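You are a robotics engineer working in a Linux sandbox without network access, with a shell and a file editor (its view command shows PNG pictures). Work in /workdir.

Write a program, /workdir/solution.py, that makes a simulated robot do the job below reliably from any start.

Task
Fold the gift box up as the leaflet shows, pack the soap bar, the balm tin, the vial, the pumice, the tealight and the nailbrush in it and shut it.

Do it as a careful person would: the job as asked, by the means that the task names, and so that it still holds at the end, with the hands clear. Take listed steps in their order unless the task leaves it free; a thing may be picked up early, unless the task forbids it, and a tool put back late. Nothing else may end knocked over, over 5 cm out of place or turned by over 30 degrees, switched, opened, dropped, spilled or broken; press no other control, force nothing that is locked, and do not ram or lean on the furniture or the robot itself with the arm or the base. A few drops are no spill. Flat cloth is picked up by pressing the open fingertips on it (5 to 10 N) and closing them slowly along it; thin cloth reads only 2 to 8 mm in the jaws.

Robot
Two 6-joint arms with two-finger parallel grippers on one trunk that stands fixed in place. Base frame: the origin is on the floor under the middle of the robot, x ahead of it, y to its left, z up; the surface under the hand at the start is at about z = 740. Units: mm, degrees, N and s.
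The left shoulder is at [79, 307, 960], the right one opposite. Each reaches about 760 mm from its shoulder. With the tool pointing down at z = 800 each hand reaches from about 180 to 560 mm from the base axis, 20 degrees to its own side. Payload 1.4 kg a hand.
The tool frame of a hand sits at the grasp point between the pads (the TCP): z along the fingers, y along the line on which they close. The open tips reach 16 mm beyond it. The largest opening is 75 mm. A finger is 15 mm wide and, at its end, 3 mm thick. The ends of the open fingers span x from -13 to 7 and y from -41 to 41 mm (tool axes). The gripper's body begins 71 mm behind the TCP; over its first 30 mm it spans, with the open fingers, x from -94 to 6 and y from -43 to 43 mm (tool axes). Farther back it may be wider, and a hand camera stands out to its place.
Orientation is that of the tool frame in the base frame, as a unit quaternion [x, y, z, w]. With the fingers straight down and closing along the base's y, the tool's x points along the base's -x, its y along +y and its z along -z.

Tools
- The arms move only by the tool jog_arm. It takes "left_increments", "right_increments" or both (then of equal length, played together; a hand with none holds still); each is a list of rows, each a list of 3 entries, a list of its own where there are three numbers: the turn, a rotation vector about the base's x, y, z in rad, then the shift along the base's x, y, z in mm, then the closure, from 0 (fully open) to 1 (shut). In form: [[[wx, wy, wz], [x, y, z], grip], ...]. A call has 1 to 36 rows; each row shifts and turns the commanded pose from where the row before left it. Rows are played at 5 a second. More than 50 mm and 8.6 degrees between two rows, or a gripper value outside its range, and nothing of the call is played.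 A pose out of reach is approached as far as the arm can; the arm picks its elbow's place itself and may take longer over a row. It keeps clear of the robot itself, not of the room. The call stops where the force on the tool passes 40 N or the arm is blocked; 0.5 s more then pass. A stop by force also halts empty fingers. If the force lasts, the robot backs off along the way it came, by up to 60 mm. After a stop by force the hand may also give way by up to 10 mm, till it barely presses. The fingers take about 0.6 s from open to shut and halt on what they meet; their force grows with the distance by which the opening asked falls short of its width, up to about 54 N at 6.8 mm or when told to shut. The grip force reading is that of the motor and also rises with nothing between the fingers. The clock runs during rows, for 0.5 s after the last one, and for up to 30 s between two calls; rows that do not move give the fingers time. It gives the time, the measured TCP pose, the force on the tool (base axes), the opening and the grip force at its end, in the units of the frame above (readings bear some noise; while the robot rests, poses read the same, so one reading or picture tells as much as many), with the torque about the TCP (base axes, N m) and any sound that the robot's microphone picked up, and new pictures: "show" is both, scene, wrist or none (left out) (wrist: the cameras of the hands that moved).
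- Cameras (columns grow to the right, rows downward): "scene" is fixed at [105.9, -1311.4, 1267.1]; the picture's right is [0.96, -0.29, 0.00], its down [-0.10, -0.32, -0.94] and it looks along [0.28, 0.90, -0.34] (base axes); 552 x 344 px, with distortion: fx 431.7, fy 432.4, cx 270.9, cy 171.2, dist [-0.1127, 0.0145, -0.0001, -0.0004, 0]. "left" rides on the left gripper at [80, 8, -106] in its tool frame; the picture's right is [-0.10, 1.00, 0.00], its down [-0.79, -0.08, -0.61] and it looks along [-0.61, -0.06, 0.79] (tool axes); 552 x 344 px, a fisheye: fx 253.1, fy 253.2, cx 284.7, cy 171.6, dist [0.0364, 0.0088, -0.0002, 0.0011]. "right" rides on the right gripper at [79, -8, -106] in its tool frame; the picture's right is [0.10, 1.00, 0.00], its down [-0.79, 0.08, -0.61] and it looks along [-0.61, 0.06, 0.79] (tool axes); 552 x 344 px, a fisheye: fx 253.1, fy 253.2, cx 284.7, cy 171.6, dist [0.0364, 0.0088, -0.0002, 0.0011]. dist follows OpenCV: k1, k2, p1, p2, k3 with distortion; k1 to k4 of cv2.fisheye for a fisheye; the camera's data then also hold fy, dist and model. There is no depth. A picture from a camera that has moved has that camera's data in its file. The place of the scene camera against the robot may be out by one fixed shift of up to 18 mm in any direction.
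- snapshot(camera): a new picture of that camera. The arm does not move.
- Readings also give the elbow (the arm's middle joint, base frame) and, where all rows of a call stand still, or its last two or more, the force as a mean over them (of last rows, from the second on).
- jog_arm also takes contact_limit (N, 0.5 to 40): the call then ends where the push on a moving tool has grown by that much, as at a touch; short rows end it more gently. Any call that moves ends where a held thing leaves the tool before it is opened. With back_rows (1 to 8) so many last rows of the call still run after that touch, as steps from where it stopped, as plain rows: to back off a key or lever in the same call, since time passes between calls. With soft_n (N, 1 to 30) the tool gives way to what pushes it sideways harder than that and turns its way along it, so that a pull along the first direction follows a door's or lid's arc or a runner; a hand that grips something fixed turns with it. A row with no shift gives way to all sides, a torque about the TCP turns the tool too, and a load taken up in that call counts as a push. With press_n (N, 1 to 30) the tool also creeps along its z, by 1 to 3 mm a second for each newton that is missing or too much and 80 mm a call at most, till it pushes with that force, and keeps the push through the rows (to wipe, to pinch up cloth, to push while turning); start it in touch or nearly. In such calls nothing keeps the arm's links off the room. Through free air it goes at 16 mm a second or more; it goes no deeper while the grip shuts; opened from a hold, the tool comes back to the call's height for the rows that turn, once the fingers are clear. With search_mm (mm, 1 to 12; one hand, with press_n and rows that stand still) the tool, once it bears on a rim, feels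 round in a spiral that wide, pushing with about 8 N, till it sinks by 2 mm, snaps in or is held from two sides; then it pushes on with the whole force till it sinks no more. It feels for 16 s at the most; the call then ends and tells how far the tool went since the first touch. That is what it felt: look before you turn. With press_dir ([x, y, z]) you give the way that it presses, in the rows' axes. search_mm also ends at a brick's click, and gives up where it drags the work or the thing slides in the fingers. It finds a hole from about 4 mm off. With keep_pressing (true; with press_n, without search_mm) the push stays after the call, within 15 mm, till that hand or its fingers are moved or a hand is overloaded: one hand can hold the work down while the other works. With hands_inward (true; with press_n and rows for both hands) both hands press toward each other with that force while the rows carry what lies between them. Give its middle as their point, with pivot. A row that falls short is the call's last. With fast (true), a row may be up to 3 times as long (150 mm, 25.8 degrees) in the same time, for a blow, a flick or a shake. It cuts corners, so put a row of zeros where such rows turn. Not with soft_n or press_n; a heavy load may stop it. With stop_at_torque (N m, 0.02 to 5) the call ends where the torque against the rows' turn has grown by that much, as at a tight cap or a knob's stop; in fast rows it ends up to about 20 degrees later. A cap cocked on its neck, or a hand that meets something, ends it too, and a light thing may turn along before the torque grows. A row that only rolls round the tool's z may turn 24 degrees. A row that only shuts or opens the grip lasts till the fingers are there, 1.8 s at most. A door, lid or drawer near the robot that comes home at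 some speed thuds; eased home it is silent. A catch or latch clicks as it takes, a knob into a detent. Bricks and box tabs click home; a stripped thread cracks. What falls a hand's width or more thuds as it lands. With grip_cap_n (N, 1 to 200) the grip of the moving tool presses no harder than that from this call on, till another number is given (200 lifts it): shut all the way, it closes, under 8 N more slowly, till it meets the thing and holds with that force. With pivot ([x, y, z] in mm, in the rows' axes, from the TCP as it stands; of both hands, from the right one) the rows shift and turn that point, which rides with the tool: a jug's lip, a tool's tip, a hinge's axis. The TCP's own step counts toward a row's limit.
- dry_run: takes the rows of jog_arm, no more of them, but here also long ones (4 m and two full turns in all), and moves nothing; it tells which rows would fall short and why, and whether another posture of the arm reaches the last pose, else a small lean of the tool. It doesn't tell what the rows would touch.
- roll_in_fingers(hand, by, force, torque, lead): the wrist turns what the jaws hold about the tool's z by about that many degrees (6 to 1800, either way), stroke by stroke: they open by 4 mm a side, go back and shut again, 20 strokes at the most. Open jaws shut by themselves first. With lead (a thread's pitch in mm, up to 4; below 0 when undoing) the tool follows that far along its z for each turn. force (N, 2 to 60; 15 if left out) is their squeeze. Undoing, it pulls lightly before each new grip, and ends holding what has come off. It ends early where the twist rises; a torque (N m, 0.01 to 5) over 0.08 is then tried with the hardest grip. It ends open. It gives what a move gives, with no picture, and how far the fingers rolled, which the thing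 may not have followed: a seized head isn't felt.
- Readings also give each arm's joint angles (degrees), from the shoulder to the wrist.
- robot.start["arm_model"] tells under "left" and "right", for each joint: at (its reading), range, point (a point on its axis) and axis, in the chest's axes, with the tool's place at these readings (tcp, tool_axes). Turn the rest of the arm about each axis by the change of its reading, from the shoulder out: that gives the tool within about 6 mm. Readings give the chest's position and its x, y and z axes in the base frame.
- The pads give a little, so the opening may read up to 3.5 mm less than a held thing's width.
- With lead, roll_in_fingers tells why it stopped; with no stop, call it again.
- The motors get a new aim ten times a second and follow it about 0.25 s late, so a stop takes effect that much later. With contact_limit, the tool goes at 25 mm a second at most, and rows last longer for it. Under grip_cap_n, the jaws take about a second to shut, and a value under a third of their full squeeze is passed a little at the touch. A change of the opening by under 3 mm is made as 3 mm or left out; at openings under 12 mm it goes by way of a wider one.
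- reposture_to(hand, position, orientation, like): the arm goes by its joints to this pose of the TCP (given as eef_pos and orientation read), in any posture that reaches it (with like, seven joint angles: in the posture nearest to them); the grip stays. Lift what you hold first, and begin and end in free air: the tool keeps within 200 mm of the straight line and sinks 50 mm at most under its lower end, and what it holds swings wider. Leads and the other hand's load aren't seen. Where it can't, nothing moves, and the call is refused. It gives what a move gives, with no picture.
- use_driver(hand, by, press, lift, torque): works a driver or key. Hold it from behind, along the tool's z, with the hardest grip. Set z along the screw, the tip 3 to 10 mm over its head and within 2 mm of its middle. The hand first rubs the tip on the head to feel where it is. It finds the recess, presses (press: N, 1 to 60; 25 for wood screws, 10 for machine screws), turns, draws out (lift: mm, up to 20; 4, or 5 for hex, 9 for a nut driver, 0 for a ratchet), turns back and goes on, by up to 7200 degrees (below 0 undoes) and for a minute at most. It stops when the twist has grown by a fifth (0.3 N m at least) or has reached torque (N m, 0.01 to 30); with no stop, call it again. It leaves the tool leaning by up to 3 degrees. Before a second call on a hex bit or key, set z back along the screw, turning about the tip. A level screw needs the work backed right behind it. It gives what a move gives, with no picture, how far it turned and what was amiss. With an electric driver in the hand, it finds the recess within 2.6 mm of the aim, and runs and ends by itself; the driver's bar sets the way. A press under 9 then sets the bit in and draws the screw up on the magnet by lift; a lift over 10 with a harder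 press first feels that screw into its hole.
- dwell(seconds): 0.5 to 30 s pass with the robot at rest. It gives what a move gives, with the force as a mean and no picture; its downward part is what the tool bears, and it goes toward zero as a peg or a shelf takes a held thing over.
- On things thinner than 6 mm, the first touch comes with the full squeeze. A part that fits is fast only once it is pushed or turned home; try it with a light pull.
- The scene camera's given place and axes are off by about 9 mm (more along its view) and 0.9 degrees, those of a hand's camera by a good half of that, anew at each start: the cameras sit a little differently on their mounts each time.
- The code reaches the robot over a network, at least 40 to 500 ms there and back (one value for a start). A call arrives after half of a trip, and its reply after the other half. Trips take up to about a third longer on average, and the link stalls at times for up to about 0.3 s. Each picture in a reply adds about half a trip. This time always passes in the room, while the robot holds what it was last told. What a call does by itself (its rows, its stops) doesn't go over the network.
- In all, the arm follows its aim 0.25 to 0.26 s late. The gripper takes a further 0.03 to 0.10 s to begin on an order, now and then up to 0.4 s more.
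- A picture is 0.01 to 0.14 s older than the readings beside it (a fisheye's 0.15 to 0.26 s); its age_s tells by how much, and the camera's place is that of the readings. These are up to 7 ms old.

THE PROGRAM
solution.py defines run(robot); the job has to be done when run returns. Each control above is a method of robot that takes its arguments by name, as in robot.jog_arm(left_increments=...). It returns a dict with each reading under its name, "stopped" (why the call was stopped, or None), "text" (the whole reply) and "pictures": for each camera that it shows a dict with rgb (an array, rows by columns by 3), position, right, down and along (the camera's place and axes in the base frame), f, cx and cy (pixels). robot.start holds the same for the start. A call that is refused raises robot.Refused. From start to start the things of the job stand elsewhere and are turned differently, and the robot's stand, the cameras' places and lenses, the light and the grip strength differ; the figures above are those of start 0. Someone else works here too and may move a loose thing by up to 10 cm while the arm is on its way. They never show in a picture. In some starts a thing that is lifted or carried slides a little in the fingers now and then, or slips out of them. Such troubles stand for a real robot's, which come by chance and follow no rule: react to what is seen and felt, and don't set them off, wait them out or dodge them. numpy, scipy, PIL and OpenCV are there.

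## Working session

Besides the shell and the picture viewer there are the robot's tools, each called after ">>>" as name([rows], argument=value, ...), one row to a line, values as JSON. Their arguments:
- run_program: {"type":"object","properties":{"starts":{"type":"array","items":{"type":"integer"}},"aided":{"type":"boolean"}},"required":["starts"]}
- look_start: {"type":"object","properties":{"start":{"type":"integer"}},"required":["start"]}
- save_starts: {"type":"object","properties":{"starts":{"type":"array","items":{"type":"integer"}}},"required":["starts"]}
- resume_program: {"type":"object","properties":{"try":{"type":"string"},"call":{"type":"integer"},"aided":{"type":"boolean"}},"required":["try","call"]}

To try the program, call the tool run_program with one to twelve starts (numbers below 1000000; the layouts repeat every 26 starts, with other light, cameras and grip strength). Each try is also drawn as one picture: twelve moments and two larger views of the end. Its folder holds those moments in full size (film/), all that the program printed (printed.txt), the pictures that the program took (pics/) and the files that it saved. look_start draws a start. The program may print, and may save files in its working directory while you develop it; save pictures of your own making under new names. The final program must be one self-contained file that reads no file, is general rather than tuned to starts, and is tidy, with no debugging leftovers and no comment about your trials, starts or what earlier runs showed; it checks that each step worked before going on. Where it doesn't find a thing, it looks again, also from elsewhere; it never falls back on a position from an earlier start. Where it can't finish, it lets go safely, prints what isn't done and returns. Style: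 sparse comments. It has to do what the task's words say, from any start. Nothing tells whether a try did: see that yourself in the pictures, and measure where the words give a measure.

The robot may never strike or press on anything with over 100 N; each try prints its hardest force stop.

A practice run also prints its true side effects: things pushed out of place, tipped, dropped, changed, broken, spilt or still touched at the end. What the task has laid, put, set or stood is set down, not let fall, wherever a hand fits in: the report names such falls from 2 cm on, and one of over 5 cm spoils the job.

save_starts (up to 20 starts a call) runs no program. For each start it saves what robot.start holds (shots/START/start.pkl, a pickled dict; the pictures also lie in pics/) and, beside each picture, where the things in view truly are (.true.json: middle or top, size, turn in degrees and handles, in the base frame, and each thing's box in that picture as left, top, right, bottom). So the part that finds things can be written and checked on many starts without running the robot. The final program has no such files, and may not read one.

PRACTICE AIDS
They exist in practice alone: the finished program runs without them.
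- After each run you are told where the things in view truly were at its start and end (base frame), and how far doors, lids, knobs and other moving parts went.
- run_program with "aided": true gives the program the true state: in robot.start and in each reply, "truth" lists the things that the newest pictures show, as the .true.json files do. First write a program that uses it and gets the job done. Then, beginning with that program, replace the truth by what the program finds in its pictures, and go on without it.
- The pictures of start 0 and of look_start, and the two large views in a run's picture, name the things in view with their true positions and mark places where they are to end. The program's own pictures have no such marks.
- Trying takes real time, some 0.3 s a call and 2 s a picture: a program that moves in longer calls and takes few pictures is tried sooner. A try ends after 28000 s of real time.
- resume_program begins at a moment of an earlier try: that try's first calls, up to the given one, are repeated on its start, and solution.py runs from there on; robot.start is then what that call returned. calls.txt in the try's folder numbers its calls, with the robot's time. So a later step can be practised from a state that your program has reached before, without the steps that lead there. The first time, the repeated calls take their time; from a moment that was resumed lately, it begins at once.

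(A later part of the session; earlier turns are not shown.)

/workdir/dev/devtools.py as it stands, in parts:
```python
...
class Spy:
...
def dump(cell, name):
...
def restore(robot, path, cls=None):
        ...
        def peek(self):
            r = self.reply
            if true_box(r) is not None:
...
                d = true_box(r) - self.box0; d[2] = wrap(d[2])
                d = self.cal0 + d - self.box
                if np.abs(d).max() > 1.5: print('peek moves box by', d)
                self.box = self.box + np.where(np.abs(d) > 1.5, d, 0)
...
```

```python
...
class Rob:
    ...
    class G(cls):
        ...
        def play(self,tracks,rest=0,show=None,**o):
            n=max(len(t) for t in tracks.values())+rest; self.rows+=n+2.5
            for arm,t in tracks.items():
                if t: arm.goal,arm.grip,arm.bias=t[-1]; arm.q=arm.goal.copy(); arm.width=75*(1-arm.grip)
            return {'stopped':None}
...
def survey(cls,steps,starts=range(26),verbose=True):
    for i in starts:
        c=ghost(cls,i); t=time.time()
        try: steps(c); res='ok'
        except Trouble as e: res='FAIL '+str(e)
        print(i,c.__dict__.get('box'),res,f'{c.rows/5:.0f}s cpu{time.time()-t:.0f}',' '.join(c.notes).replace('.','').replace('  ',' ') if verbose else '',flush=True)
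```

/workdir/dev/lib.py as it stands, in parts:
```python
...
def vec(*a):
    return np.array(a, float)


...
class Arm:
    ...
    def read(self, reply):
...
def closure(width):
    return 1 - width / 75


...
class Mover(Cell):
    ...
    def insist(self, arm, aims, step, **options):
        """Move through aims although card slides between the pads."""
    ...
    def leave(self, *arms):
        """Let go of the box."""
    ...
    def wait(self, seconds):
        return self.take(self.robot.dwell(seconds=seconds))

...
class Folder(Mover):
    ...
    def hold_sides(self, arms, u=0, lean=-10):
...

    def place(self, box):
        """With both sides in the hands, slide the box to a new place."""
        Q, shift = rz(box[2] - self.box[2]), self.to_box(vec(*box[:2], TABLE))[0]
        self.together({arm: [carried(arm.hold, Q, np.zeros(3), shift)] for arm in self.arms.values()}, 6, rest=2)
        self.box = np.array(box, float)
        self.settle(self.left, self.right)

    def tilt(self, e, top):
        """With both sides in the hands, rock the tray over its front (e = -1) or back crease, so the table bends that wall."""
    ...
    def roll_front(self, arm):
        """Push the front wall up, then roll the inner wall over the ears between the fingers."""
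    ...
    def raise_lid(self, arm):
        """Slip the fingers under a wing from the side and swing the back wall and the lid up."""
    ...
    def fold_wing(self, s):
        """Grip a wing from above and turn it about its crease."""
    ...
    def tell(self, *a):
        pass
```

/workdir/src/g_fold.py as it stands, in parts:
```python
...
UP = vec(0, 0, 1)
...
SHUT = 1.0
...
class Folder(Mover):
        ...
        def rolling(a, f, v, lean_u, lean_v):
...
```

```bash
cd /workdir && cat src/g_fold.py; cat dev/devtools.py dev/e6.py dev/g2.py dev/ghost.py dev/build.py
```

```text
# ---------------------------------------------------------------- folding

UP = vec(0, 0, 1)
TAG = {1: "L", -1: "R"}
SHUT = 1.0
TRAY = [name for name in PANELS if name[:4] not in ("lid", "flap", "wing")]


def grasp(name, u, v, way, flip):
    """A grip on a panel by its faces: the fingertips at the flat place (u, v), pointing along the heading way."""
    z, y = vec(cos(way), sin(way), 0), vec(0, 0, flip)
    return name, vec(u, v, CARD / 2), np.array([np.cross(y, z), y, z]).T


def upright_grasp(name, s, u, w, lean, facing=1):
    """A grip from above on a side or an ear, w over the table, leaning toward +u, the slanted edge facing +u or -u."""
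    return grasp(name + TAG[s], u, s * (104.9 + w), -s * (90 + lean), -s * facing)


def gripping(hold, shape, back=0.0, grip=None):
    name, at, R = hold
    Q, t = fold_frames(shape)[name]
    return Aim(Q @ (at - back * R[:, 2]) + t, Q @ R, TIP, grip, shape=shape)


def carried(aim, Q, about, shift=(0, 0, 0)):
    return aim._replace(at=Q @ (aim.at - about) + about + shift, R=Q @ aim.R)


def springs_to(held):
    """Where a crease comes to rest after it was held at an angle."""
    return max(0.0, 0.62 * held - 5.5)


class Folder(Mover):
    def arm_at(self, s):
        return self.left if s > 0 else self.right

    def shape(self, **angles):
        return {**self.angles, **angles}

    def pry(self, arm, R, pad, hinge, out, r, squeeze, lift, first, top):
        """Raise a flat panel's edge by friction with a pad, then get under it and swing it up to the angle top."""
        def edge(a, under, n, f):
            return Aim(hinge + r * (out * cos(a) + UP * sin(a)) - UP * under, R, pad,
                       push=-out * (n * cos(a) + f * sin(a)) + UP * (f * cos(a) - n * sin(a)))

        def on_table(gap, n=0):
            return Aim(hinge + out * (r + gap), R, pad, push=-out * n - 3 * UP)

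        def with_holder(aims, step):
            drag = [self.pressing._replace(push=self.pressing.push + 0.3 * out * max(0, -out @ aim.push)) for aim in aims]
            self.together({arm: aims, self.holder: drag}, step, rest=1)

        self.move(arm, [Aim(hinge + out * (r + 6) + UP * 10, R, pad)], 16)
        self.move(arm, [on_table(6), on_table(0)], 4)
        with_holder([on_table(0, squeeze)], 4)
        self.tell("squeezed", arm, pad)
        self.move(arm, [edge(a, 0, squeeze, lift * min(1, 2.7 * a / first)) for a in np.linspace(0, first, 9)[1:]], 4, rest=2)
        self.tell("pried", arm, pad)
        with_holder([Aim(hinge + out * (r + 8) + UP * 0.45 * r, R, pad)], 6)
        self.move(arm, [Aim(hinge + out * (r + 6) + UP, R, pad)], 6)
        self.tell("under", arm, pad)
        self.move(arm, [edge(a, 14, squeeze / 2 * (1 - a / 70), 0.75 * lift) for a in np.linspace(np.degrees(np.arcsin(18 / r)), top, 7)], 7)
        self.tell("up", arm, pad)

    def fold_side(self, s):
        arm, name, out = self.arm_at(s), "side" + TAG[s], vec(0, s, 0)
        hinge = vec(0, s * 106.4, 0.5)

        def pose(lean):
            R = tool(0, lean, s * 12)
            return R, low_corner(R, s * 25)

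        def push(a, f, lean):
            normal = UP * cos(a) - out * sin(a)
            return Aim(hinge + UP + 38 * (out * cos(a) + UP * sin(a)) - 1.5 * normal, *pose(lean), closure(50), f * normal, self.shape(**{name: a}))

        def outline(lean):
            start = Aim(hinge + out * 55.4 + UP * 62, *pose(lean), closure(50))
            return [start, start._replace(at=hinge + out * 49.4, push=-16 * out), push(90, 3, lean), push(165, 9, lean)]

        lean, = self.prepare(arm, by_cost((range(-45, 16, 5), -3, 1)), outline, [(0, -s * 28), (0, -s * 45)], 20)
        self.pry(arm, *pose(lean), hinge, out, 49.4, 16, 6, 38, 70)
        self.move(arm, [push(a, a / 18, lean) for a in range(75, 166, 15)], 10)
        self.wait(6)
        self.tell("over", arm)
        self.move(arm, [push(a, f, lean) for a, f in ((145, 2), (120, 0), (95, 0), (75, 0))] + [outline(lean)[0]._replace(at=hinge + out * 15 + UP * 68)], 16)
        self.angles[name] = 93.0

    def astride(self, hold, shape, width, back=0.0):
        """The grip for a shape, opened and shifted so that the panel as it stands is midway between the fingers."""
        (name, at, R), aim = hold, gripping(hold, shape, back, closure(width))
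        Q, t = fold_frames(self.angles)[name]
        across = [(Q @ (at + R @ (x, 0, -h)) + t - aim.at) @ aim.R[:, 1] for x, h in ((7, 0), (-8, 0), (7, 24), (-32, 24))]
        return aim._replace(at=aim.at + aim.R[:, 1] * (max(across) + min(across)) / 2)

    def take_hold(self, holds, shape, width=60, back=42):
        """Grip panels {arm: grasp}, which brings them to the shape."""
        for arm, hold in holds.items():
            self.travel(arm, self.astride(hold, shape, width, back), alone=bool(self.other(arm).exit), rest=0)
        self.together({arm: [self.astride(hold, shape, width)] for arm, hold in holds.items()}, 10, rest=1)
        self.together({arm: [self.astride(hold, shape, 24), gripping(hold, shape, grip=closure(14)), gripping(hold, shape, grip=SHUT)]
                       for arm, hold in holds.items()}, 5, rest=2)
        for arm, hold in holds.items():
            arm.hold = gripping(hold, shape)
            arm.exit = [self.astride(hold, shape, 45), self.astride(hold, shape, 45, back)]

    def hold_sides(self, arms, u=0, lean=-10):
        self.take_hold({arm: upright_grasp("side", arm.side, u, 18, lean) for arm in arms}, self.shape(sideL=88, sideR=88))
        self.angles.update({"side" + TAG[arm.side]: 89.0 for arm in arms})

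    def place(self, box):
        """With both sides in the hands, slide the box to a new place."""
        Q, shift = rz(box[2] - self.box[2]), self.to_box(vec(*box[:2], TABLE))[0]
        self.together({arm: [carried(arm.hold, Q, np.zeros(3), shift)] for arm in self.arms.values()}, 6, rest=2)
        self.box = np.array(box, float)
        self.settle(self.left, self.right)

    def tilt(self, e, top):
        """With both sides in the hands, rock the tray over its front (e = -1) or back crease, so the table bends that wall."""
        def at(arm, a, f):
            return carried(arm.hold, ry(e * a), vec(e * 76.6, 0, CARD / 2))._replace(push=-f * UP)

        self.together({arm: [at(arm, a, 1.5) for a in np.linspace(0, top, 7)[1:]] for arm in self.arms.values()}, 5)
        self.wait(5)
        self.tell("tilted", self.right)
        self.together({arm: [at(arm, a, 0) for a in np.linspace(top, 0, 7)[1:]] for arm in self.arms.values()}, 6, rest=2)
        self.angles["front" if e < 0 else "back"] = springs_to(top)

    def fold_ear(self, s, e, most, end):
        """Turn an ear in by strokes of the wrist, far enough that it springs back to the angle end."""
        arm, name = self.arm_at(s), ("fear" if e < 0 else "bear")
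        others = self.balls(self.other(arm))

        def shape(a):
            return self.shape(**{name + TAG[s]: a, "side" + TAG[s]: 88})

        def hold(facing, lean):
            return upright_grasp(name, s, e * (73.2 + (32 if facing == e else 46)), 32, e * lean, facing)

        def stroke(facing, lean):
            """The first and last angle in reach."""
            g, start = hold(facing, lean), self.angles[name + TAG[s]]
            fits = lambda a, back=0: self.rate(arm, [gripping(g, shape(a), back, SHUT)], others)[0] > 4
            first = next((a for a in start + np.arange(0, 26, 5) if fits(a) and fits(a, 32)), None)
            last = first
            while last is not None and last < most and fits(min(most, last + 5)):
                last = min(most, last + 5)
            return (-1 if first is None else last - 0.1 * abs(lean) - 0.1 * (first - start)), first, last, facing, lean

        for _ in range(3):
            score, first, last, *option = max(stroke(facing, lean) for facing in (e, -e) for lean in (0, -12, 12))
            self.note(arm, (score, (first or 0, last or 0, *option), None))
            if score < self.angles[name + TAG[s]] + 20:
                break
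            g = hold(*option)
            self.take_hold({arm: g}, shape(first), 50 if first > 70 else 65, 32)
            self.tell("ear", arm)
            self.move(arm, [gripping(g, shape(a)) for a in np.linspace(first, last, 2 + int((last - first) / 12))[1:]], 6)
            self.wait(5 if last > most - 8 else 2)
            self.tell("held", arm)
            rest = max(first, min(end, springs_to(last) + 6))
            self.move(arm, [gripping(g, shape(a)) for a in np.linspace(last, rest, 6)[1:]], 6)
            self.angles[name + TAG[s]] = min(end, springs_to(last))
            arm.exit = [self.astride(g, shape(rest), 32, back) for back in (0, 32)]
            self.leave(arm)
            self.tell("off")
            if last > most - 8:
                return
        raise Trouble("an ear is out of reach")

    def roll_front(self, arm):
        """Push the front wall up, then roll the inner wall over the ears between the fingers."""
        def axes(lean_u, lean_v):
            R = tool(-90 * arm.side, lean_u, arm.side * lean_v)
            return R, np.sign(R[0, 1])

        def raising(a, f, v, lean_u, lean_v, gap=0):
            (R, inward), shape = axes(lean_u * max(0, 1 - a / 90), lean_v), self.shape(front=a)
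            at = on_panel(shape, "inner", -180.5, v, 0.5) - (gap, 0, 0)
            return Aim(at, R, vec(-0.5, inward * 5.3, 3), SHUT, f * vec(cos(15), 0, sin(15)), shape)

        def rolling(a, f, v, lean_u, lean_v):
            top = np.clip(a - 12, a / 2, 90)
            (R, inward), shape = axes(0, lean_v), self.shape(front=90, top=top, inner=a - top)
            Q, t = fold_frames(shape)["inner"]
            at = Q @ vec(-168, v, 0) + t - (np.interp(a, (80, 100), (3, 0)), 0, 0)
            width = max(0, at[0] + 78.1 + np.interp(a, (90, 130), (4, 0)))
            push = f * vec(max(0, Q[0, 2]), 0, Q[2, 2])
            return Aim(at, R, low_corner(R, inward * (width / 2 + 1e-3)), closure(width), push, shape)

        start = self.angles["front"]

        def outline(*option):
            outside = raising(start, 0, *option, gap=10)
            return [outside._replace(at=outside.at + 25 * UP), outside, raising(60, 3, *option),
                    rolling(10, 5, *option), rolling(90, 7, *option), rolling(170, 7, *option)]

        options = by_cost(((-59, -20, 0, 20, 59), 20 * arm.side, 0.2), ((-10, 0, 10), -10, 1), ((0, 12), 0, 1))
        option = self.prepare(arm, options, outline, [(20, -arm.side * 45), (45, -arm.side * 60)], 18)
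        self.move(arm, outline(*option)[1:2] + [raising(start, 0, *option)], 8)
        self.move(arm, [raising(a, 3.5 - a / 60, *option) for a in np.linspace(start + 5, 90, 7)], 7, rest=2)
        self.tell("front up", arm)
        self.move(arm, [rolling(a, 4.5, *option) for a in range(15, 106, 15)], 5)
        self.insist(arm, [rolling(a, 5.5, *option) for a in (120, 135, 150)], 5)
        self.tell(f"rolled w{arm.width:.1f}", arm)
        end = rolling(180, 0, *option)
        end = end._replace(point=end.point * (1, 0, 1), at=vec(-73.3, option[0], 22))
        self.insist(arm, [end._replace(grip=closure(18), push=-2 * UP), end._replace(grip=SHUT)], 3, rest=3)
        self.tell(f"pinched w{arm.width:.1f}", arm)
        self.wait(2)
        arm.exit = [end._replace(grip=closure(36)), end._replace(at=end.at + 45 * UP, grip=None)]
        self.leave(arm)
        self.angles.update(front=90, top=90, inner=90, sideL=90, sideR=90, fearL=90, fearR=90)
        self.tell("off")

    def hold_wall(self, arm, avoid, shapes, force=5):
        """Grip the front wall or the hand's own side, clear of the other arm's sweep, and bear down on it."""
        def hold(wall, along, lean):
            if wall:
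                return upright_grasp("side", arm.side, along, 20, -lean)
            name, at, R = grasp("front", -76.6 - 20, -arm.side * along, -arm.side * lean, arm.side)
            return name, at + (0, 0, 3.3), R

        def aims(*option):
            g = hold(*option)
            fingers = self.balls(arm, arm.solve(*self.tool_pose(gripping(g, self.angles)))[0], SHUT)[:FINGERS]
            clear = min(self.gap_to_box(fingers, shape, TRAY) for shape in shapes) > 8
            return [gripping(g, self.angles, 40, closure(45)), gripping(g, self.angles, 0, SHUT)] if clear else []

        options = by_cost(((0, 1), 1, 5), ((-70, -45, -20), -45, 0.3), ((0, 15, 30, 45), 15, 0.6))
        best = max(((min(room, 14), -k, o) for k, o in enumerate(options)
                    for room in [self.rate(arm, aims(*o), avoid, shapes, 2)[0]]), key=lambda b: b[:2])
        self.note(arm, (best[0], best[2], None))
        if best[0] < 2:
            raise Trouble(f"the {arm.name} hand has no room to hold the box")
        self.take_hold({arm: hold(*best[2])}, self.angles, 45, 40)
        self.move(arm, [arm.hold._replace(push=-force * UP)])
        arm.exit.insert(0, arm.hold)

    def raise_lid(self, arm):
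        """Slip the fingers under a wing from the side and swing the back wall and the lid up."""
        s, name = arm.side, "wing" + TAG[arm.side]

        def push(a, f, yaw, lean_u, lean_v, out=0):
            lid = np.interp(a, (0, 95, 135), (0, 8, 45))
            shape, R = self.shape(back=a - lid, lid=lid), tool(s * yaw, lean_u, s * lean_v)
            Q, t = fold_frames(shape)[name]
            at = Q @ vec(205, s * 126, 0) + t
            X = (at + FINGER_SKIN @ R.T - t) @ Q
            at = at - Q[:, 2] * X[outside(name, X[:, :2]) < 0, 2].max() + (0, s * out, 0)
            return Aim(at, R, TIP, SHUT, f * (Q[:, 2] - vec(0, s * max(0, cos(a)), 0)), shape)

        start = self.angles["back"] + self.angles["lid"]

        def outline(*pose):
            under = push(start - 5, 0, *pose, out=28)
            return [under._replace(at=under.at + (0, s * 12, 50), shape=None), under._replace(shape=None),
                    *[push(a, 1.5, *pose) for a in (start, 60, 90, 135)]]

        pose = self.choose(arm, by_cost((range(-60, 41, 20), 0, 0.3), ((-15, 0, 15), 0, 1), ((35, 45, 55), 45, 1)), outline)
        aims = outline(*pose)
        self.note(arm, (self.rate(arm, aims)[0], pose, None))
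        self.leave(arm)
        self.travel(arm, aims[0])
        self.hold_wall(self.other(arm), self.rate(arm, aims)[1], [aim.shape for aim in aims[2:]])
        self.move(arm, [aims[1], push(start - 5, 0, *pose)], 10)
        for a in (45, 70, 90, 110, 135):
            self.move(arm, [push(b, 1.5, *pose) for b in (a - 10, a)], 9, rest=1)
            self.tell(f"lid {a}", arm)
        self.wait(4)
        self.move(arm, [push(a, 0, *pose) for a in (120, 100, 80, 65)] + [push(65, 0, *pose, out=45)], 14)
        self.angles.update(back=53, lid=22)
        self.tell("off")

    def fold_wing(self, s):
        """Grip a wing from above and turn it about its crease."""
        arm, name = self.arm_at(s), "wing" + TAG[s]

        def hold(tilt):
            return grasp(name, 236, s * 131, 180 + s * tilt, s)

        def shape(a, back, lid):
            return self.shape(**{name: a, "back": back, "lid": lid})

        def turned(tilt, back, lid):
            return [gripping(hold(tilt), shape(a, back, lid)) for a in range(0, 151, 15)]

        def first(tilt, back, lid, away=0):
            aim = gripping(hold(tilt), self.angles, 0, closure(60))
            return aim._replace(R=turned(tilt, back, lid)[0].R, at=aim.at - away * turned(tilt, back, lid)[0].R[:, 2])

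        def outline(*option):
            return [first(*option, 40), first(*option)] + [aim._replace(grip=SHUT) for aim in turned(*option)[::2]]

        option = self.choose(arm, by_cost(((18, 25, 32), 25, 1), ((70,), 70, 1), ((25, 35, 45), 30, 0.5)), outline)
        aims = outline(*option)
        self.note(arm, (self.rate(arm, aims)[0], option, None))
        self.travel(arm, aims[0])
        self.leave(self.other(arm))
        self.hold_wall(self.other(arm), self.rate(arm, aims)[1], [aims[-1].shape])
        self.move(arm, aims[1:2], 10, rest=1)
        arc = turned(*option)
        self.move(arm, [aims[1]._replace(grip=closure(22)), arc[0]._replace(grip=closure(16)), arc[0]._replace(grip=SHUT)], 7, rest=2)
        self.tell("wing", arm)
        self.move(arm, arc[1:], 6)
        self.wait(5)
        self.tell("held", arm)
        self.move(arm, arc[-2:5:-1], 6)
        self.angles[name] = 88
        end = gripping(hold(option[0]), self.angles)
        arm.exit = [end._replace(grip=closure(30)), end._replace(at=end.at - 45 * end.R[:, 2])]
        self.move(arm, [end])
        self.leave(arm)
        self.tell("off")

    def tell(self, *a):
        pass
import pickle, os, time
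np.set_printoptions(precision=1, suppress=True, linewidth=170)

def truth_of(reply):
    return {t['name'].replace('gift box ', ''): t for t in reply.get('truth', [])}

TN = {'front wall':'front','wall top':'top','inner wall':'inner','back wall':'back','lid':'lid','lid flap':'flap','left side':'sideL','right side':'sideR',
      'left front ear':'fearL','right front ear':'fearR','left back ear':'bearL','right back ear':'bearR','left lid wing':'wingL','right lid wing':'wingR'}

def true_angles(reply):
    return {TN[n]: t['now'] for n, t in truth_of(reply).items() if n in TN}

def true_box(reply):
    b = truth_of(reply).get('gift box')
    return vec(*b['centre'][:2], b['yaw'] + 90) if b else None

def tell(cell, tag, *arms, pt=TIP):
    r = cell.reply; b = truth_of(r).get('gift box')
    s = f"{tag} t{r.get('time',0):.0f}"
    for a in arms:
        p, R = cell.to_box(*a.pose()); g, Rg = cell.to_box(*a.true_chain(a.goal)[:2])
        k = pt if a is arms[-1] else TIP
        f = lambda x, n=0: ','.join(f'{c:.{n}f}' for c in x)
        s += f" {a.name[0]} tip[{f(p+R@k)}] lag[{f(p+R@k-g-Rg@k)}] P[{f(rz(-cell.box[2])@a.pushing(k), 1)}]"
    if b and (np.abs(true_box(r) - cell.__dict__.get('told_box', 0)).max() > 0.5 or b['tilt']):
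        cell.told_box = true_box(r); s += f" box{true_box(r)}" + (f" z{b['centre'][2]} tilt{b['tilt']}" if b['tilt'] else '')
    old = cell.__dict__.setdefault('told', {})
    new = {n: v for n, v in true_angles(r).items() if abs(v - old.get(n, 0)) > 1.4}; old.update(new)
    s += ' ' + ' '.join(f'{n}={v:.0f}' for n, v in new.items())
    if r.get('stopped'): s += ' STOP ' + str(r['stopped'])
    for k in r:
        if 'reach' in k or 'sound' in k or 'hear' in k or 'microph' in k: s += f' [{k}: {r[k]}]'
    print(s, flush=True)

def overlay(pic, eye, axes, angles, found=None, S=2):
    im = cv2.resize(pic.rgb[:, :, ::-1].astype(np.uint8), None, fx=S, fy=S, interpolation=cv2.INTER_CUBIC)
    fr = fold_frames(angles); P = rim_points(fr, RIM)[0]
    d = np.linalg.norm(P - eye, axis=1); vis = hits(fr, eye, unit(P - eye)).min(0) > d - 4
    X = (P - eye) @ axes
    for u, v in pic.pixels(X)[vis & (X[:, 2] > 5)]: cv2.circle(im, (int((u + .5) * S), int((v + .5) * S)), 1, (0, 140, 0), -1)
    for u, v in ([] if found is None else found): cv2.circle(im, (int((u + .5) * S), int((v + .5) * S)), 1, (0, 0, 255), -1)
    return im

class Spy:
    def __init__(s, robot): s.robot = robot; s.start = robot.start; s.Refused = robot.Refused; s.n = 0; s.log = []
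    def __getattr__(s, k):
        f = getattr(s.robot, k)
        def g(**kw):
            r = f(**kw); s.n += 1
            s.log.append((k, kw, {a: b for a, b in r.items() if a not in ('text', 'pictures')}))
            return r
        return g

def dump(cell, name):
    d = {k: v for k, v in cell.__dict__.items() if k not in ('robot',)}
    n = getattr(cell.robot, 'n', 0) + getattr(cell, 'base_calls', 0)
    d['base_calls'] = n
    def plain(o):
        d = dict(o.__dict__); d['exit'] = [tuple(a) for a in o.exit]
        if d.get('hold'): d['hold'] = tuple(d['hold'])
        return d
    d['arms'] = {h: plain(a) for h, a in cell.arms.items()}; d.pop('left'); d.pop('right')
    d['reply'] = {k: v for k, v in cell.reply.items() if k != 'pictures'}
    d['holder'] = cell.holder.name if cell.holder else None
    d['blocks'] = {k: tuple(b) for k, b in cell.blocks.items()}
    if 'pressing' in d: d['pressing'] = tuple(d['pressing'])
    keep = {}
    for k, v in d.items():
        try: pickle.dumps(v); keep[k] = v
        except Exception as e: pass
    pickle.dump(keep, open(name + '.state', 'wb')); print('CHECKPOINT', name, 'call', n)

def restore(robot, path, cls=None):
    d = pickle.load(open(path, 'rb')); cls = aided(cls); cell = cls.__new__(cls); arms = {}
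    for h, a in d['arms'].items(): arms[h] = Arm.__new__(Arm); arms[h].__dict__.update(a)
    for a in arms.values():
        a.exit = [Aim(*x) for x in getattr(a, 'exit', [])]
        if getattr(a, 'hold', None): a.hold = Aim(*a.hold)
    cell.__dict__.update(d); cell.arms = arms; cell.left, cell.right = arms['left'], arms['right']; cell.robot = Spy(robot)
    cell.holder = arms.get(d['holder'])
    cell.blocks = {k: Block(*b) for k, b in cell.blocks.items()}
    if 'pressing' in d: cell.pressing = Aim(*d['pressing'])
    if robot is not None: cell.reply = robot.start
    return cell

def aided(cls):
    class Aided(cls):
        def tell(self, tag, arm=None, pt=TIP):
            tell(self, tag, *([arm] if arm else []), pt=pt)
        def note(self, arm, b):
            print(' plan', arm.name, *[None if o is None else np.round(o).astype(int).tolist() for o in b[1:]], round(b[0]))
        def peek(self):
            r = self.reply
            if true_box(r) is not None:
                b = truth_of(r)['gift box']; self.angles.update({n: v for n, v in true_angles(r).items() if n[:4] != 'side' or self.angles[n] > 88 or not self.arms['left' if n[4] == 'L' else 'right'].exit})
                d = true_box(r) - self.box0; d[2] = wrap(d[2])
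                d = self.cal0 + d - self.box
                if np.abs(d).max() > 1.5: print('peek moves box by', d)
                self.box = self.box + np.where(np.abs(d) > 1.5, d, 0)
    return Aided

def setup(robot, cls):
    cell = aided(cls)(Spy(robot))
    cell.box, cell.left.errors, cell.right.errors, cell.cover = pickle.load(open('/workdir/dev/cal1.pkl', 'rb'))
    cell.cal0, cell.box0 = cell.box.copy(), true_box(robot.start)
    L = pickle.load(open('/workdir/dev/layouts.pkl', 'rb'))[1]
    for k, b in enumerate(L['boards']): cell.blocks[k] = Block(b[:2], b[2], vec(130, 60), 748)
    for n, it in L['items'].items(): cell.blocks[n] = Block(it[:2], it[2], vec(30, 19), 767)
    return cell

def A(at, R, point=TIP, grip=None, push=(0, 0, 0)):
    return Aim(vec(*at), R, point, grip, vec(*push))
def run(robot):
    c = setup(robot, Folder)
    L, R = c.left, c.right
    try:
        c.fold_side(-1); c.peek(); c.fold_side(1); c.leave(L, R); c.peek(); c.tell('sides')
        dump(c, 'sides')
        c.park(L); c.park(R)
        c.hold_sides([L, R]); c.place(vec(370, -60, -8) + c.cal0 - c.box0); c.peek(); c.tell('placed', R)
        for s in (-1, 1):
            a = c.arm_at(s)
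            c.fold_ear(s, 1, 154, 94); c.fold_ear(s, -1, 148, 85); c.hold_sides([a], 0, 10 if s > 0 else -10); c.peek()
        c.leave(R); c.hold_sides([R], 0, 10)
        c.place(vec(397, -60, -7) + c.cal0 - c.box0)
        c.tilt(-1, 55); c.leave(L, R); c.peek(); c.tell('bent')
        dump(c, 'bent')
        c.roll_front(R); c.peek()
        dump(c, 'rolled')
    except Trouble as e: print('TROUBLE', e)
    c.play({R: []}, rest=1, show='both')
from ghost import *
import ghost as G
G.HOLDS=True
def steps(c):
    L,R=c.left,c.right
    c.box=vec(397,-61,-6); c.angles.update(front=90, top=90, inner=90, sideL=90, sideR=90, fearL=90, fearR=90,bearL=90,bearR=90)
    c.hold_sides([L,R],20,-45); c.place(vec(375,-60,-6)); c.tilt(1,55); c.leave(L,R); c.hold_sides([L,R]); c.place(vec(325,-60,-4)); c.leave(L,R)
    c.raise_lid(R)
    c.fold_wing(-1); c.fold_wing(1)
survey(Folder,steps,[1])
import sys,pickle,time; sys.path.insert(0,'/workdir/dev')
import numpy as np
from lib import *
import lib
np.set_printoptions(precision=0,suppress=True,linewidth=170)
HOLDS=False
LAY=pickle.load(open('/workdir/dev/layouts.pkl','rb'))
class Rob:
    def __init__(s,i): s.start=pickle.load(open(f'/workdir/shots/{i}/start.pkl','rb'))
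def ghost(cls,i):
    class G(cls):
        rows=0; notes=[]
        def play(self,tracks,rest=0,show=None,**o):
            n=max(len(t) for t in tracks.values())+rest; self.rows+=n+2.5
            for arm,t in tracks.items():
                if t: arm.goal,arm.grip,arm.bias=t[-1]; arm.q=arm.goal.copy(); arm.width=75*(1-arm.grip)
            return {'stopped':None}
        def wait(self,s): self.rows+=5*s
        def note(self,arm,b):
            f=lambda o:','.join(f'{x:.0f}' for x in o) if o is not None else '-'
            self.notes=self.notes+[f"{arm.name[0]}[{f(b[1])}]"+(f"h[{f(b[2])}]" if HOLDS else '')+f"{b[0]:.0f}"]
    c=G(Rob(i)); L=LAY[i]; c.box=L['box'].copy()
    for k,b in enumerate(L['boards']): c.blocks[k]=Block(b[:2],b[2],vec(130,60),748)
    for n,it in L['items'].items(): c.blocks[n]=Block(it[:2],it[2],vec(30,19),767)
    return c
def survey(cls,steps,starts=range(26),verbose=True):
    for i in starts:
        c=ghost(cls,i); t=time.time()
        try: steps(c); res='ok'
        except Trouble as e: res='FAIL '+str(e)
        print(i,c.__dict__.get('box'),res,f'{c.rows/5:.0f}s cpu{time.time()-t:.0f}',' '.join(c.notes).replace('.','').replace('  ',' ') if verbose else '',flush=True)
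import sys,glob
parts=sorted(glob.glob('/workdir/src/[a-y]_*.py'))
s=''.join(open(p).read() for p in parts)
open('/workdir/dev/lib.py','w').write(s)
if len(sys.argv)>1: s+='\n\n'+open('/workdir/dev/devtools.py').read()+'\n\n'+open(sys.argv[1]).read()
else: s+=open('/workdir/src/z_run.py').read()
open('/workdir/solution.py','w').write(s)
```

View /workdir/start0/pics/000_scene.png

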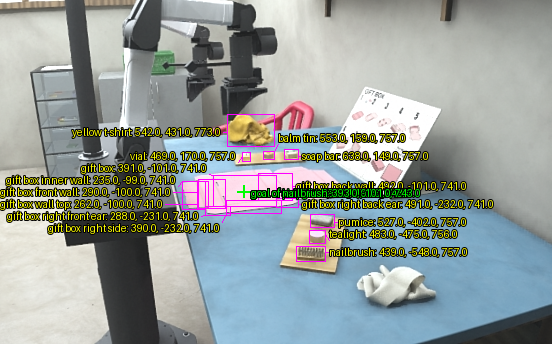

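```bash
cd /workdir && ls runs/025_start1 runs/025_start1/film; cat runs/025_start1/printed.txt | tail -20; ls tmp pics
```

```text
runs/025_start1:
bent.state
calls.txt
film
film.png
pics
printed.txt
sides.state
solution.py

runs/025_start1/film:
00_0s.png
01_21s.png
02_48s.png
03_67s.png
04_92s.png
05_116s.png
06_147s.png
07_181s.png
08_225s.png
09_267s.png
10_333s.png
11_359s.png
 plan left [44, 148, -1, 0] None 148
ear t267 l tip[-96,86,32] lag[1,1,-0] P[-0.1,-0.1,-0.8] box[371. -61.  -8.] fearL=44
held t276 l tip[-48,90,32] lag[-2,-1,-0] P[0.4,0.3,-0.3] box[369. -60.  -7.] fearL=146
off t282 box[370. -60.  -7.] fearL=85
tilted t311 r tip[-47,-108,72] lag[-1,-1,-1] P[-0.7,-0.2,0.3] box[361. -56.  -7.] z805.0 tilt54 sideL=88 front=52 back=-2
bent t319 box[397. -61.  -6.] sideL=86 back=1
CHECKPOINT bent call 126
 plan right [-59, 0, 0] [20, 45, -40, 0, 30] 13
front up t342 r tip[-79,-59,95] lag[4,0,2] P[1.3,0.2,-0.4] inner=6 top=7 fearR=89 fearL=89 front=84
roll 15 w11 t343 r tip[-62,-58,93] lag[9,1,1] P[2.9,0.3,-1.2] inner=10 top=11 fearR=90 fearL=91 front=91
roll 30 w21 t345 r tip[-57,-59,92] lag[4,0,3] P[3.6,-0.1,-2.8] inner=13 top=15 fearR=92
roll 45 w30 t346 r tip[-46,-59,85] lag[6,0,2] P[2.8,0.2,-3.8] sideL=84 top=30 fearR=94 fearL=93
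roll 60 w37 t348 r tip[-39,-59,78] lag[6,-0,4] P[1.9,0.2,-3.9] top=42
roll 75 w43 t349 r tip[-34,-59,66] lag[6,-0,2] P[0.7,0.2,-3.8] top=59 sideR=86
roll 90 w46 t351 r tip[-32,-59,54] lag[4,0,1] P[-0.5,-0.1,-3.7] fearR=96 sideL=87 top=74 sideR=87 fearL=97
roll 105 w46 t352 r tip[-32,-59,45] lag[4,-0,2] P[-0.1,-0.0,-4.5] sideL=89 top=86 sideR=89
roll 120 w41 t354 r tip[-36,-60,37] lag[2,-0,3] P[0.5,-0.4,-5.3] fearR=93 sideL=90 top=97 sideR=90
roll 135 w36 t355 r tip[-42,-60,35] lag[2,-1,8] P[1.2,-0.3,-7.0] inner=19
roll 150 w28 t357 r tip[-49,-60,33] lag[2,-1,12] P[1.4,-0.2,-9.1] fearR=91 inner=32
TROUBLE a move was stopped: stopped in row 4 (right hand): the held thing left the tool; the commanded pose is now the measured one
pics:

tmp:
fits1.pkl
m.png
m2.png
s0_left.png
s0_right.png
s0_scene.png
scenes0.png
scenes1.png
scenes2.png
src_v1
```

```bash
cd /workdir && cat > dev/e7.py <<'EOF'
def run(robot):
    c = restore(robot, '/workdir/runs/025_start1/bent.state', Folder)
    L, R = c.left, c.right
    try:
        c.roll_front(R); c.peek()
        c.leave(L); c.tell('free')
        dump(c, 'rolled')
    except Trouble as e: print('TROUBLE', e)
    c.play({R: []}, rest=1, show='both')
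EOF
python dev/build.py dev/e7.py && cd dev && cat > g2.py <<'EOF'
from ghost import *
import ghost as G
G.HOLDS=True
def steps(c):
    L,R=c.left,c.right
    c.box=vec(397,-61,-6); c.angles.update(front=90, top=90, inner=90, sideL=90, sideR=90, fearL=90, fearR=90,bearL=90,bearR=90)
    c.hold_sides([L,R],0,-40); c.place(vec(360,-60,-6)); c.tilt(1,45); c.leave(L,R); c.hold_sides([L,R]); c.place(vec(325,-60,-4)); c.leave(L,R)
    c.raise_lid(R)
    c.fold_wing(-1); c.fold_wing(1)
survey(Folder,steps,[1])
EOF
python g2.py
```

```text
1 [325. -60.  -4.] FAIL the left hand has no room to hold the box 41s cpu1 r[0,0,45]h[-]25 l[1,-70,30]h[-]-2
```

>>> resume_program(try="025_start1", call=126, aided=true)

```text
start 1: the program ran to its end; ended at 367 s after 20 calls; force stops 0; side effects: gift box inner is still touched; picture: runs/026_start1/film.png
truly, at the start (base frame, mm): gift box middle [362.0, -56.0, 741.0], turned -97.0 degrees; soap bar middle [357.0, 182.0, 757.0], turned -96.0 degrees; gift box inside top [364.0, -56.0, 743.0], turned -97.0 degrees; balm tin middle [440.0, 167.0, 757.0], turned -110.0 degrees; vial middle [524.0, 151.0, 757.0], turned -103.0 degrees; pumice middle [339.0, -346.0, 757.0], turned 59.0 degrees; tealight middle [418.0, -379.0, 756.0], turned 67.0 degrees; nailbrush middle [496.0, -413.0, 757.0], turned 73.0 degrees; yellow t-shirt middle [492.0, 481.0, 773.0], its own corners (two of the hem, then the upper outer ends) [[507.0, 525.0, 741.0], [512.0, 470.0, 741.0], [511.0, 382.0, 741.0], [441.0, 526.0, 741.0]], the middle of its top edge [490.0, 451.0, 797.0], 19% lying open; muslin middle [504.0, -653.0, 754.0], its own corners [[494.0, -583.0, 741.0], [440.0, -628.0, 741.0], [534.0, -691.0, 767.0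], [579.0, -621.0, 741.0]], 22% lying open; brush board middle [418.0, -379.0, 744.0], turned 67.0 degrees; soap board middle [440.0, 167.0, 744.0], turned -100.0 degrees; gift box left front ear middle [276.0, 86.0, 741.0], turned to -0.0 degrees (shut 90.0, open 0.0); gift box left side middle [378.0, 74.0, 741.0], turned to 0.0 degrees (shut 90.0, open 0.0)
truly, at the end (base frame, mm): gift box middle [396.0, -65.0, 741.0], turned -96.0 degrees; soap bar middle [357.0, 182.0, 757.0], turned -96.0 degrees; gift box inside top [398.0, -65.0, 743.0], turned -96.0 degrees; balm tin middle [440.0, 167.0, 757.0], turned -110.0 degrees; vial middle [524.0, 151.0, 757.0], turned -103.0 degrees; pumice middle [339.0, -346.0, 757.0], turned 59.0 degrees; tealight middle [418.0, -379.0, 756.0], turned 67.0 degrees; nailbrush middle [496.0, -413.0, 757.0], turned 73.0 degrees; gift box right front ear middle [313.0, -134.0, 767.0], turned to 86.2 degrees (shut 90.0, open 0.0); gift box inner wall middle [321.0, -56.0, 797.0], turned to 38.9 degrees (shut 90.0, open 0.0); gift box wall top middle [297.0, -54.0, 787.0], turned to 63.2 degrees (shut 90.0, open 0.0); gift box left back ear middle [478.0, 8.0, 768.0], turned to 89.8 degrees (shut 90.0, open 0.0); gift box front wall middle [307.0, -55.0, 763.0], turned to 59.4 degrees (shut 90.0, open 0.0); gift box left side middle [408.0, 43.0, 766.0], turned to 85.8 degrees (shut 90.0, open 0.0); gift box right side middle [384.0, -172.0, 766.0], turned to 87.1 degrees (shut 90.0, open 0.0); gift box left front ear middle [330.0, 22.0, 768.0], turned to 85.4 degrees (shut 90.0, open 0.0)
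truly, parts that move: gift box left front ear turns from 90 (shut) to 0 (open) degrees: -0 at the start, -26.8 to 146.1 on the way, 85.4 at the end; gift box left side turns from 90 (shut) to 0 (open) degrees: 0 at the start, 0 to 145.9 on the way, 85.8 at the end; gift box right side turns from 90 (shut) to 0 (open) degrees: 0 at the start, 0 to 148.3 on the way, 87.1 at the end; gift box right back ear turns from 90 (shut) to 0 (open) degrees: 0 at the start, -34 to 153.7 on the way, 90.7 at the end; gift box right front ear turns from 90 (shut) to 0 (open) degrees: -0 at the start, -34 to 146.6 on the way, 86.2 at the end; gift box back wall turns from 90 (shut) to 0 (open) degrees: -0 at the start, -2.2 to 1.3 on the way, -0 at the end; gift box front wall turns from 90 (shut) to 0 (open) degrees: -0 at the start, -0 to 90.7 on the way, 59.4 at the end; gift box wall top turns from 90 (shut) to 0 (open) degrees: -0 at the start, -0 to 98.5 on the way, 63.2 at the end
 plan right [-59, 0, 0] [20, 45, -40, 0, 30] 13
front up t342 r tip[-79,-60,95] lag[3,-1,3] P[1.5,0.3,-0.9] inner=6 top=7 fearR=89 fearL=89 front=84
rolled w27.6 t354 r tip[-64,-63,30] lag[-0,0,-0] P[-0.2,0.2,0.9] box[395. -65.  -6.] fearR=90 sideL=91 top=98 inner=40 front=90 sideR=91 STOP stopped in row 3 (right hand): the held thing left the tool; the commanded pose is now the measured one
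pinched w16.1 t358 r tip[-69,-61,27] lag[5,-2,5] P[-0.8,0.6,-3.6] box[399. -65.  -7.] top=94 inner=67 front=89
off t363 box[396. -64.  -6.] sideL=86 fearR=86 inner=39 top=63 front=60 fearL=86
peek moves box by [-1. -4.  1.]
free t366 box[396. -65.  -6.] sideR=87
CHECKPOINT rolled call 145
```

View /workdir/runs/026_start1/film.png

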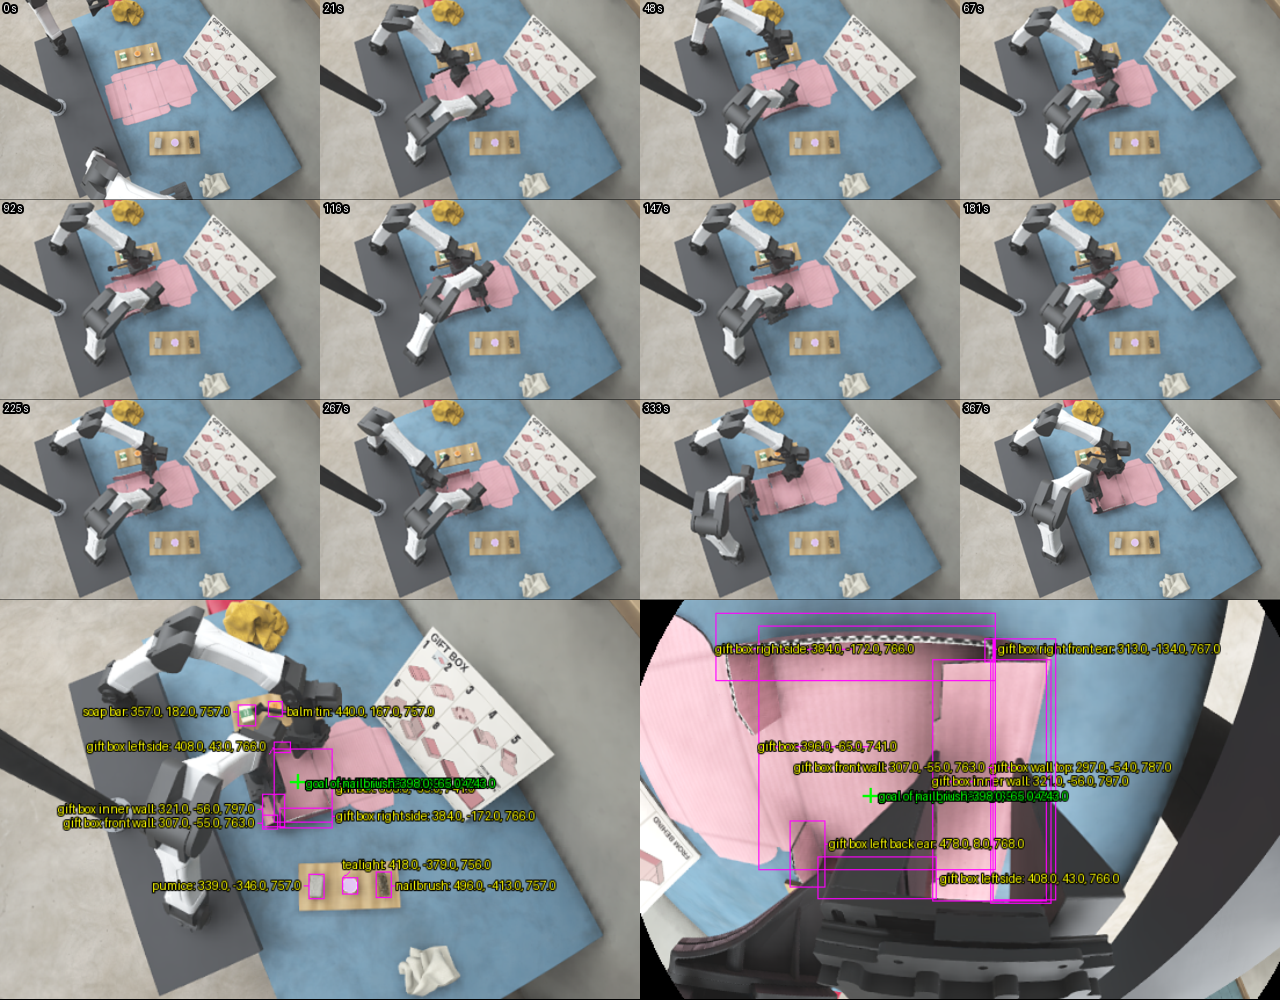

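```bash
cd /workdir && tail -22 runs/026_start1/calls.txt | cut -c1-260; ls runs/026_start1/pics
```

```text
125 317.1 s jog_arm
126 318.7 s jog_arm
127 328.8 s jog_arm
128 331.6 s jog_arm
129 333.1 s jog_arm
130 335.3 s jog_arm
131 337.0 s jog_arm
132 342.0 s jog_arm
133 346.8 s jog_arm
134 347.8 s jog_arm
135 348.8 s jog_arm
136 350.4 s jog_arm
137 352.2 s jog_arm
138 354.0 s jog_arm
139 356.1 s jog_arm
140 357.5 s jog_arm
141 360.1 s dwell
142 361.4 s jog_arm
143 362.8 s jog_arm
144 364.2 s jog_arm
145 365.7 s jog_arm
146 366.5 s jog_arm
183_right.json
183_right.png
183_scene.json
183_scene.png
```

```bash
cd /workdir && cat > dev/e7.py <<'EOF'
class Stop(Exception): pass
def run(robot):
    c = restore(robot, '/workdir/runs/025_start1/bent.state', Folder)
    L, R = c.left, c.right
    old = c.tell
    def t(tag, *a):
        old(tag + f" F{c.reply['right_finger_force']}", *a)
        if tag.startswith('rolled'): dump(c, 'prepinch')
        if tag.startswith('pinched'): raise Stop()
    c.tell = t
    try:
        c.roll_front(R)
    except Stop: pass
    c.wait(2); t(f'w{R.width}', R)
    print(c.reply['text'][-1500:])
    c.play({R: [], L: []}, rest=1, show='both')
EOF
python dev/build.py dev/e7.py
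```

```text
(no output)
```

>>> resume_program(try="025_start1", call=126, aided=true)

```text
start 1: the program ran to its end; ended at 360 s after 15 calls; force stops 0; side effects: gift box front is still touched; gift box inner is still touched; picture: runs/027_start1/film.png
truly, at the start (base frame, mm): gift box middle [362.0, -56.0, 741.0], turned -97.0 degrees; soap bar middle [357.0, 182.0, 757.0], turned -96.0 degrees; gift box inside top [364.0, -56.0, 743.0], turned -97.0 degrees; balm tin middle [440.0, 167.0, 757.0], turned -110.0 degrees; vial middle [524.0, 151.0, 757.0], turned -103.0 degrees; pumice middle [339.0, -346.0, 757.0], turned 59.0 degrees; tealight middle [418.0, -379.0, 756.0], turned 67.0 degrees; nailbrush middle [496.0, -413.0, 757.0], turned 73.0 degrees; yellow t-shirt middle [492.0, 481.0, 773.0], its own corners (two of the hem, then the upper outer ends) [[507.0, 525.0, 741.0], [512.0, 470.0, 741.0], [511.0, 382.0, 741.0], [441.0, 526.0, 741.0]], the middle of its top edge [490.0, 451.0, 797.0], 19% lying open; muslin middle [504.0, -653.0, 754.0], its own corners [[494.0, -583.0, 741.0], [440.0, -628.0, 741.0], [534.0, -691.0, 767.0], [579.0, -621.0, 741.0]], 22% lying open; brush board middle [418.0, -379.0, 744.0], turned 67.0 degrees; soap board middle [440.0, 167.0, 744.0], turned -100.0 degrees; gift box left front ear middle [276.0, 86.0, 741.0], turned to -0.0 degrees (shut 90.0, open 0.0); gift box left side middle [378.0, 74.0, 741.0], turned to 0.0 degrees (shut 90.0, open 0.0)
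truly, at the end (base frame, mm): gift box middle [398.0, -62.0, 741.0], turned -96.0 degrees; soap bar middle [357.0, 182.0, 757.0], turned -96.0 degrees; gift box inside top [400.0, -62.0, 743.0], turned -96.0 degrees; balm tin middle [440.0, 167.0, 757.0], turned -110.0 degrees; pumice middle [339.0, -346.0, 757.0], turned 59.0 degrees; tealight middle [418.0, -379.0, 756.0], turned 67.0 degrees; nailbrush middle [496.0, -413.0, 757.0], turned 73.0 degrees; gift box right front ear middle [316.0, -130.0, 766.0], turned to 89.5 degrees (shut 90.0, open 0.0); gift box wall top middle [324.0, -54.0, 790.0], turned to 95.4 degrees (shut 90.0, open 0.0); gift box left side middle [410.0, 44.0, 766.0], turned to 89.9 degrees (shut 90.0, open 0.0); gift box left back ear middle [479.0, 9.0, 766.0], turned to 90.0 degrees (shut 90.0, open 0.0); gift box inner wall middle [336.0, -55.0, 768.0], turned to 64.4 degrees (shut 90.0, open 0.0); gift box front wall middle [321.0, -53.0, 766.0], turned to 88.8 degrees (shut 90.0, open 0.0); gift box right side middle [386.0, -168.0, 766.0], turned to 89.9 degrees (shut 90.0, open 0.0); gift box back wall middle [498.0, -73.0, 742.0], turned to 1.5 degrees (shut 90.0, open 0.0); gift box left front ear middle [334.0, 23.0, 766.0], turned to 89.5 degrees (shut 90.0, open 0.0)
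truly, parts that move: gift box left front ear turns from 90 (shut) to 0 (open) degrees: -0 at the start, -0 to 96.4 on the way, 89.5 at the end; gift box left side turns from 90 (shut) to 0 (open) degrees: 0 at the start, 0 to 90.6 on the way, 89.9 at the end; gift box right side turns from 90 (shut) to 0 (open) degrees: 87.2 at the start, 87.2 to 90.6 on the way, 89.9 at the end; gift box left back ear turns from 90 (shut) to 0 (open) degrees: 90 at the start, 90 to 90 on the way, 90 at the end; gift box right back ear turns from 90 (shut) to 0 (open) degrees: 90.7 at the start, 90.7 to 90.7 on the way, 90.7 at the end; gift box right front ear turns from 90 (shut) to 0 (open) degrees: 84.6 at the start, 84.6 to 95.9 on the way, 89.5 at the end; gift box back wall turns from 90 (shut) to 0 (open) degrees: 1.3 at the start, 1.2 to 1.5 on the way, 1.5 at the end; gift box inner wall turns from 90 (shut) to 0 (open) degrees: 1.1 at the start, 1.1 to 64.4 on the way, 64.4 at the end
 plan right [-59, 0, 0] [20, 45, -40, 0, 30] 13
front up F43.4 t344 r tip[-80,-59,95] lag[3,0,3] P[1.5,0.1,-0.5] inner=6 top=7 fearR=89 fearL=89 front=84
rolled w27.6 F2.0 t351 r tip[-63,-59,31] lag[1,0,11] P[0.8,-0.1,-9.3] fearR=93 top=99 sideL=91 inner=35 front=91 sideR=91
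CHECKPOINT prepinch call 136
pinched w15.6 F50.2 t356 r tip[-69,-59,30] lag[4,0,8] P[-0.2,0.1,-6.3] box[398. -62.  -6.] fearR=90 top=96 inner=64 front=89
w15.6 F48.8 t359 r tip[-69,-59,30] lag[4,0,8] P[-0.2,0.1,-6.3] 
time: 358.7
left_eef_pos: [422.0, -16.9, 763.1]
left_orientation: [0.365, 0.893, -0.253, 0.067]
left_contact_force: [-0.7, -1.4, 0.3]
left_mean force: [0.22, 0.07, 0.49]
left_wrist_torque: [-0.06, 0.04, -0.02]
left_grip_width: 0.0
left_finger_force: 43.7
left_joint angles: [32.8, 56.2, 0.0, 74.8, 35.0, 62.8, -8.3]
left_elbow: [261.1, 170.0, 1106.9]
right_eef_pos: [325.7, -118.8, 788.4]
right_orientation: [-0.683, 0.729, -0.005, -0.03]
right_contact_force: [-1.6, -0.1, 6.1]
right_mean force: [-1.11, -0.06, 6.42]
right_wrist_torque: [-0.02, -0.63, 0.14]
right_grip_width: 15.6
right_finger_force: 48.8
right_joint angles: [40.3, 33.3, 0.0, 108.2, 41.8, 90.7, -45.9]
right_elbow: [186.2, -192.9, 1181.1]
chest position: [-0.0, 0.2, 960.0]
chest axes: [[1.0, 0.0, 0.0001], [0.0, 1.0, 0.0], [-0.0001, 0.0, 1.0]]
```

```bash
cd /workdir && python - <<'EOF'
import re
s=open('src/g_fold.py').read()
a=s.index("        self.insist(arm, [rolling(a, 5.5, *option) for a in (120, 135, 150)], 5)")
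b=s.index("        arm.exit = [end._replace(grip=closure(36))")
s=s[:a]+'''        down = rolling(105, 0, *option)
        down = down._replace(point=down.point * (1, 0, 1), at=vec(-56, option[0], 0), grip=closure(45))
        self.insist(arm, [down._replace(at=down.at + w * UP, push=-f * UP) for w, f in ((30, 7), (18, 8), (8, 8), (8, 2))], 5, rest=1)
        self.tell(f"rolled w{arm.width:.1f}", arm)
        end = down._replace(at=vec(-73.3, option[0], 7))
        for width in (32, 20):
            self.insist(arm, [end._replace(at=end.at + (width / 2 - 5, 0, 0), grip=closure(width), push=-2 * UP)], 3, rest=2)
            self.tell(f"closing w{arm.width:.1f}", arm)
        self.insist(arm, [end._replace(grip=SHUT)], 3, rest=3)
        self.tell(f"pinched w{arm.width:.1f}", arm)
        self.wait(2)
'''+s[b:].replace("end.at + 45 * UP","end.at + 60 * UP")
open('src/g_fold.py','w').write(s)
EOF
cat > dev/e7.py <<'EOF'
def run(robot):
    c = restore(robot, '/workdir/runs/025_start1/bent.state', Folder)
    L, R = c.left, c.right
    old = c.tell
    def t(tag, *a):
        old(tag + f" F{c.reply['right_finger_force']}", *a)
    c.tell = t
    try:
        c.roll_front(R); c.peek()
        c.leave(L); c.tell('free')
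        del c.tell
        dump(c, 'rolled')
    except Trouble as e: print('TROUBLE', e)
    c.play({R: []}, rest=1, show='wrist')
EOF
python dev/build.py dev/e7.py
```

```text
(no output)
```

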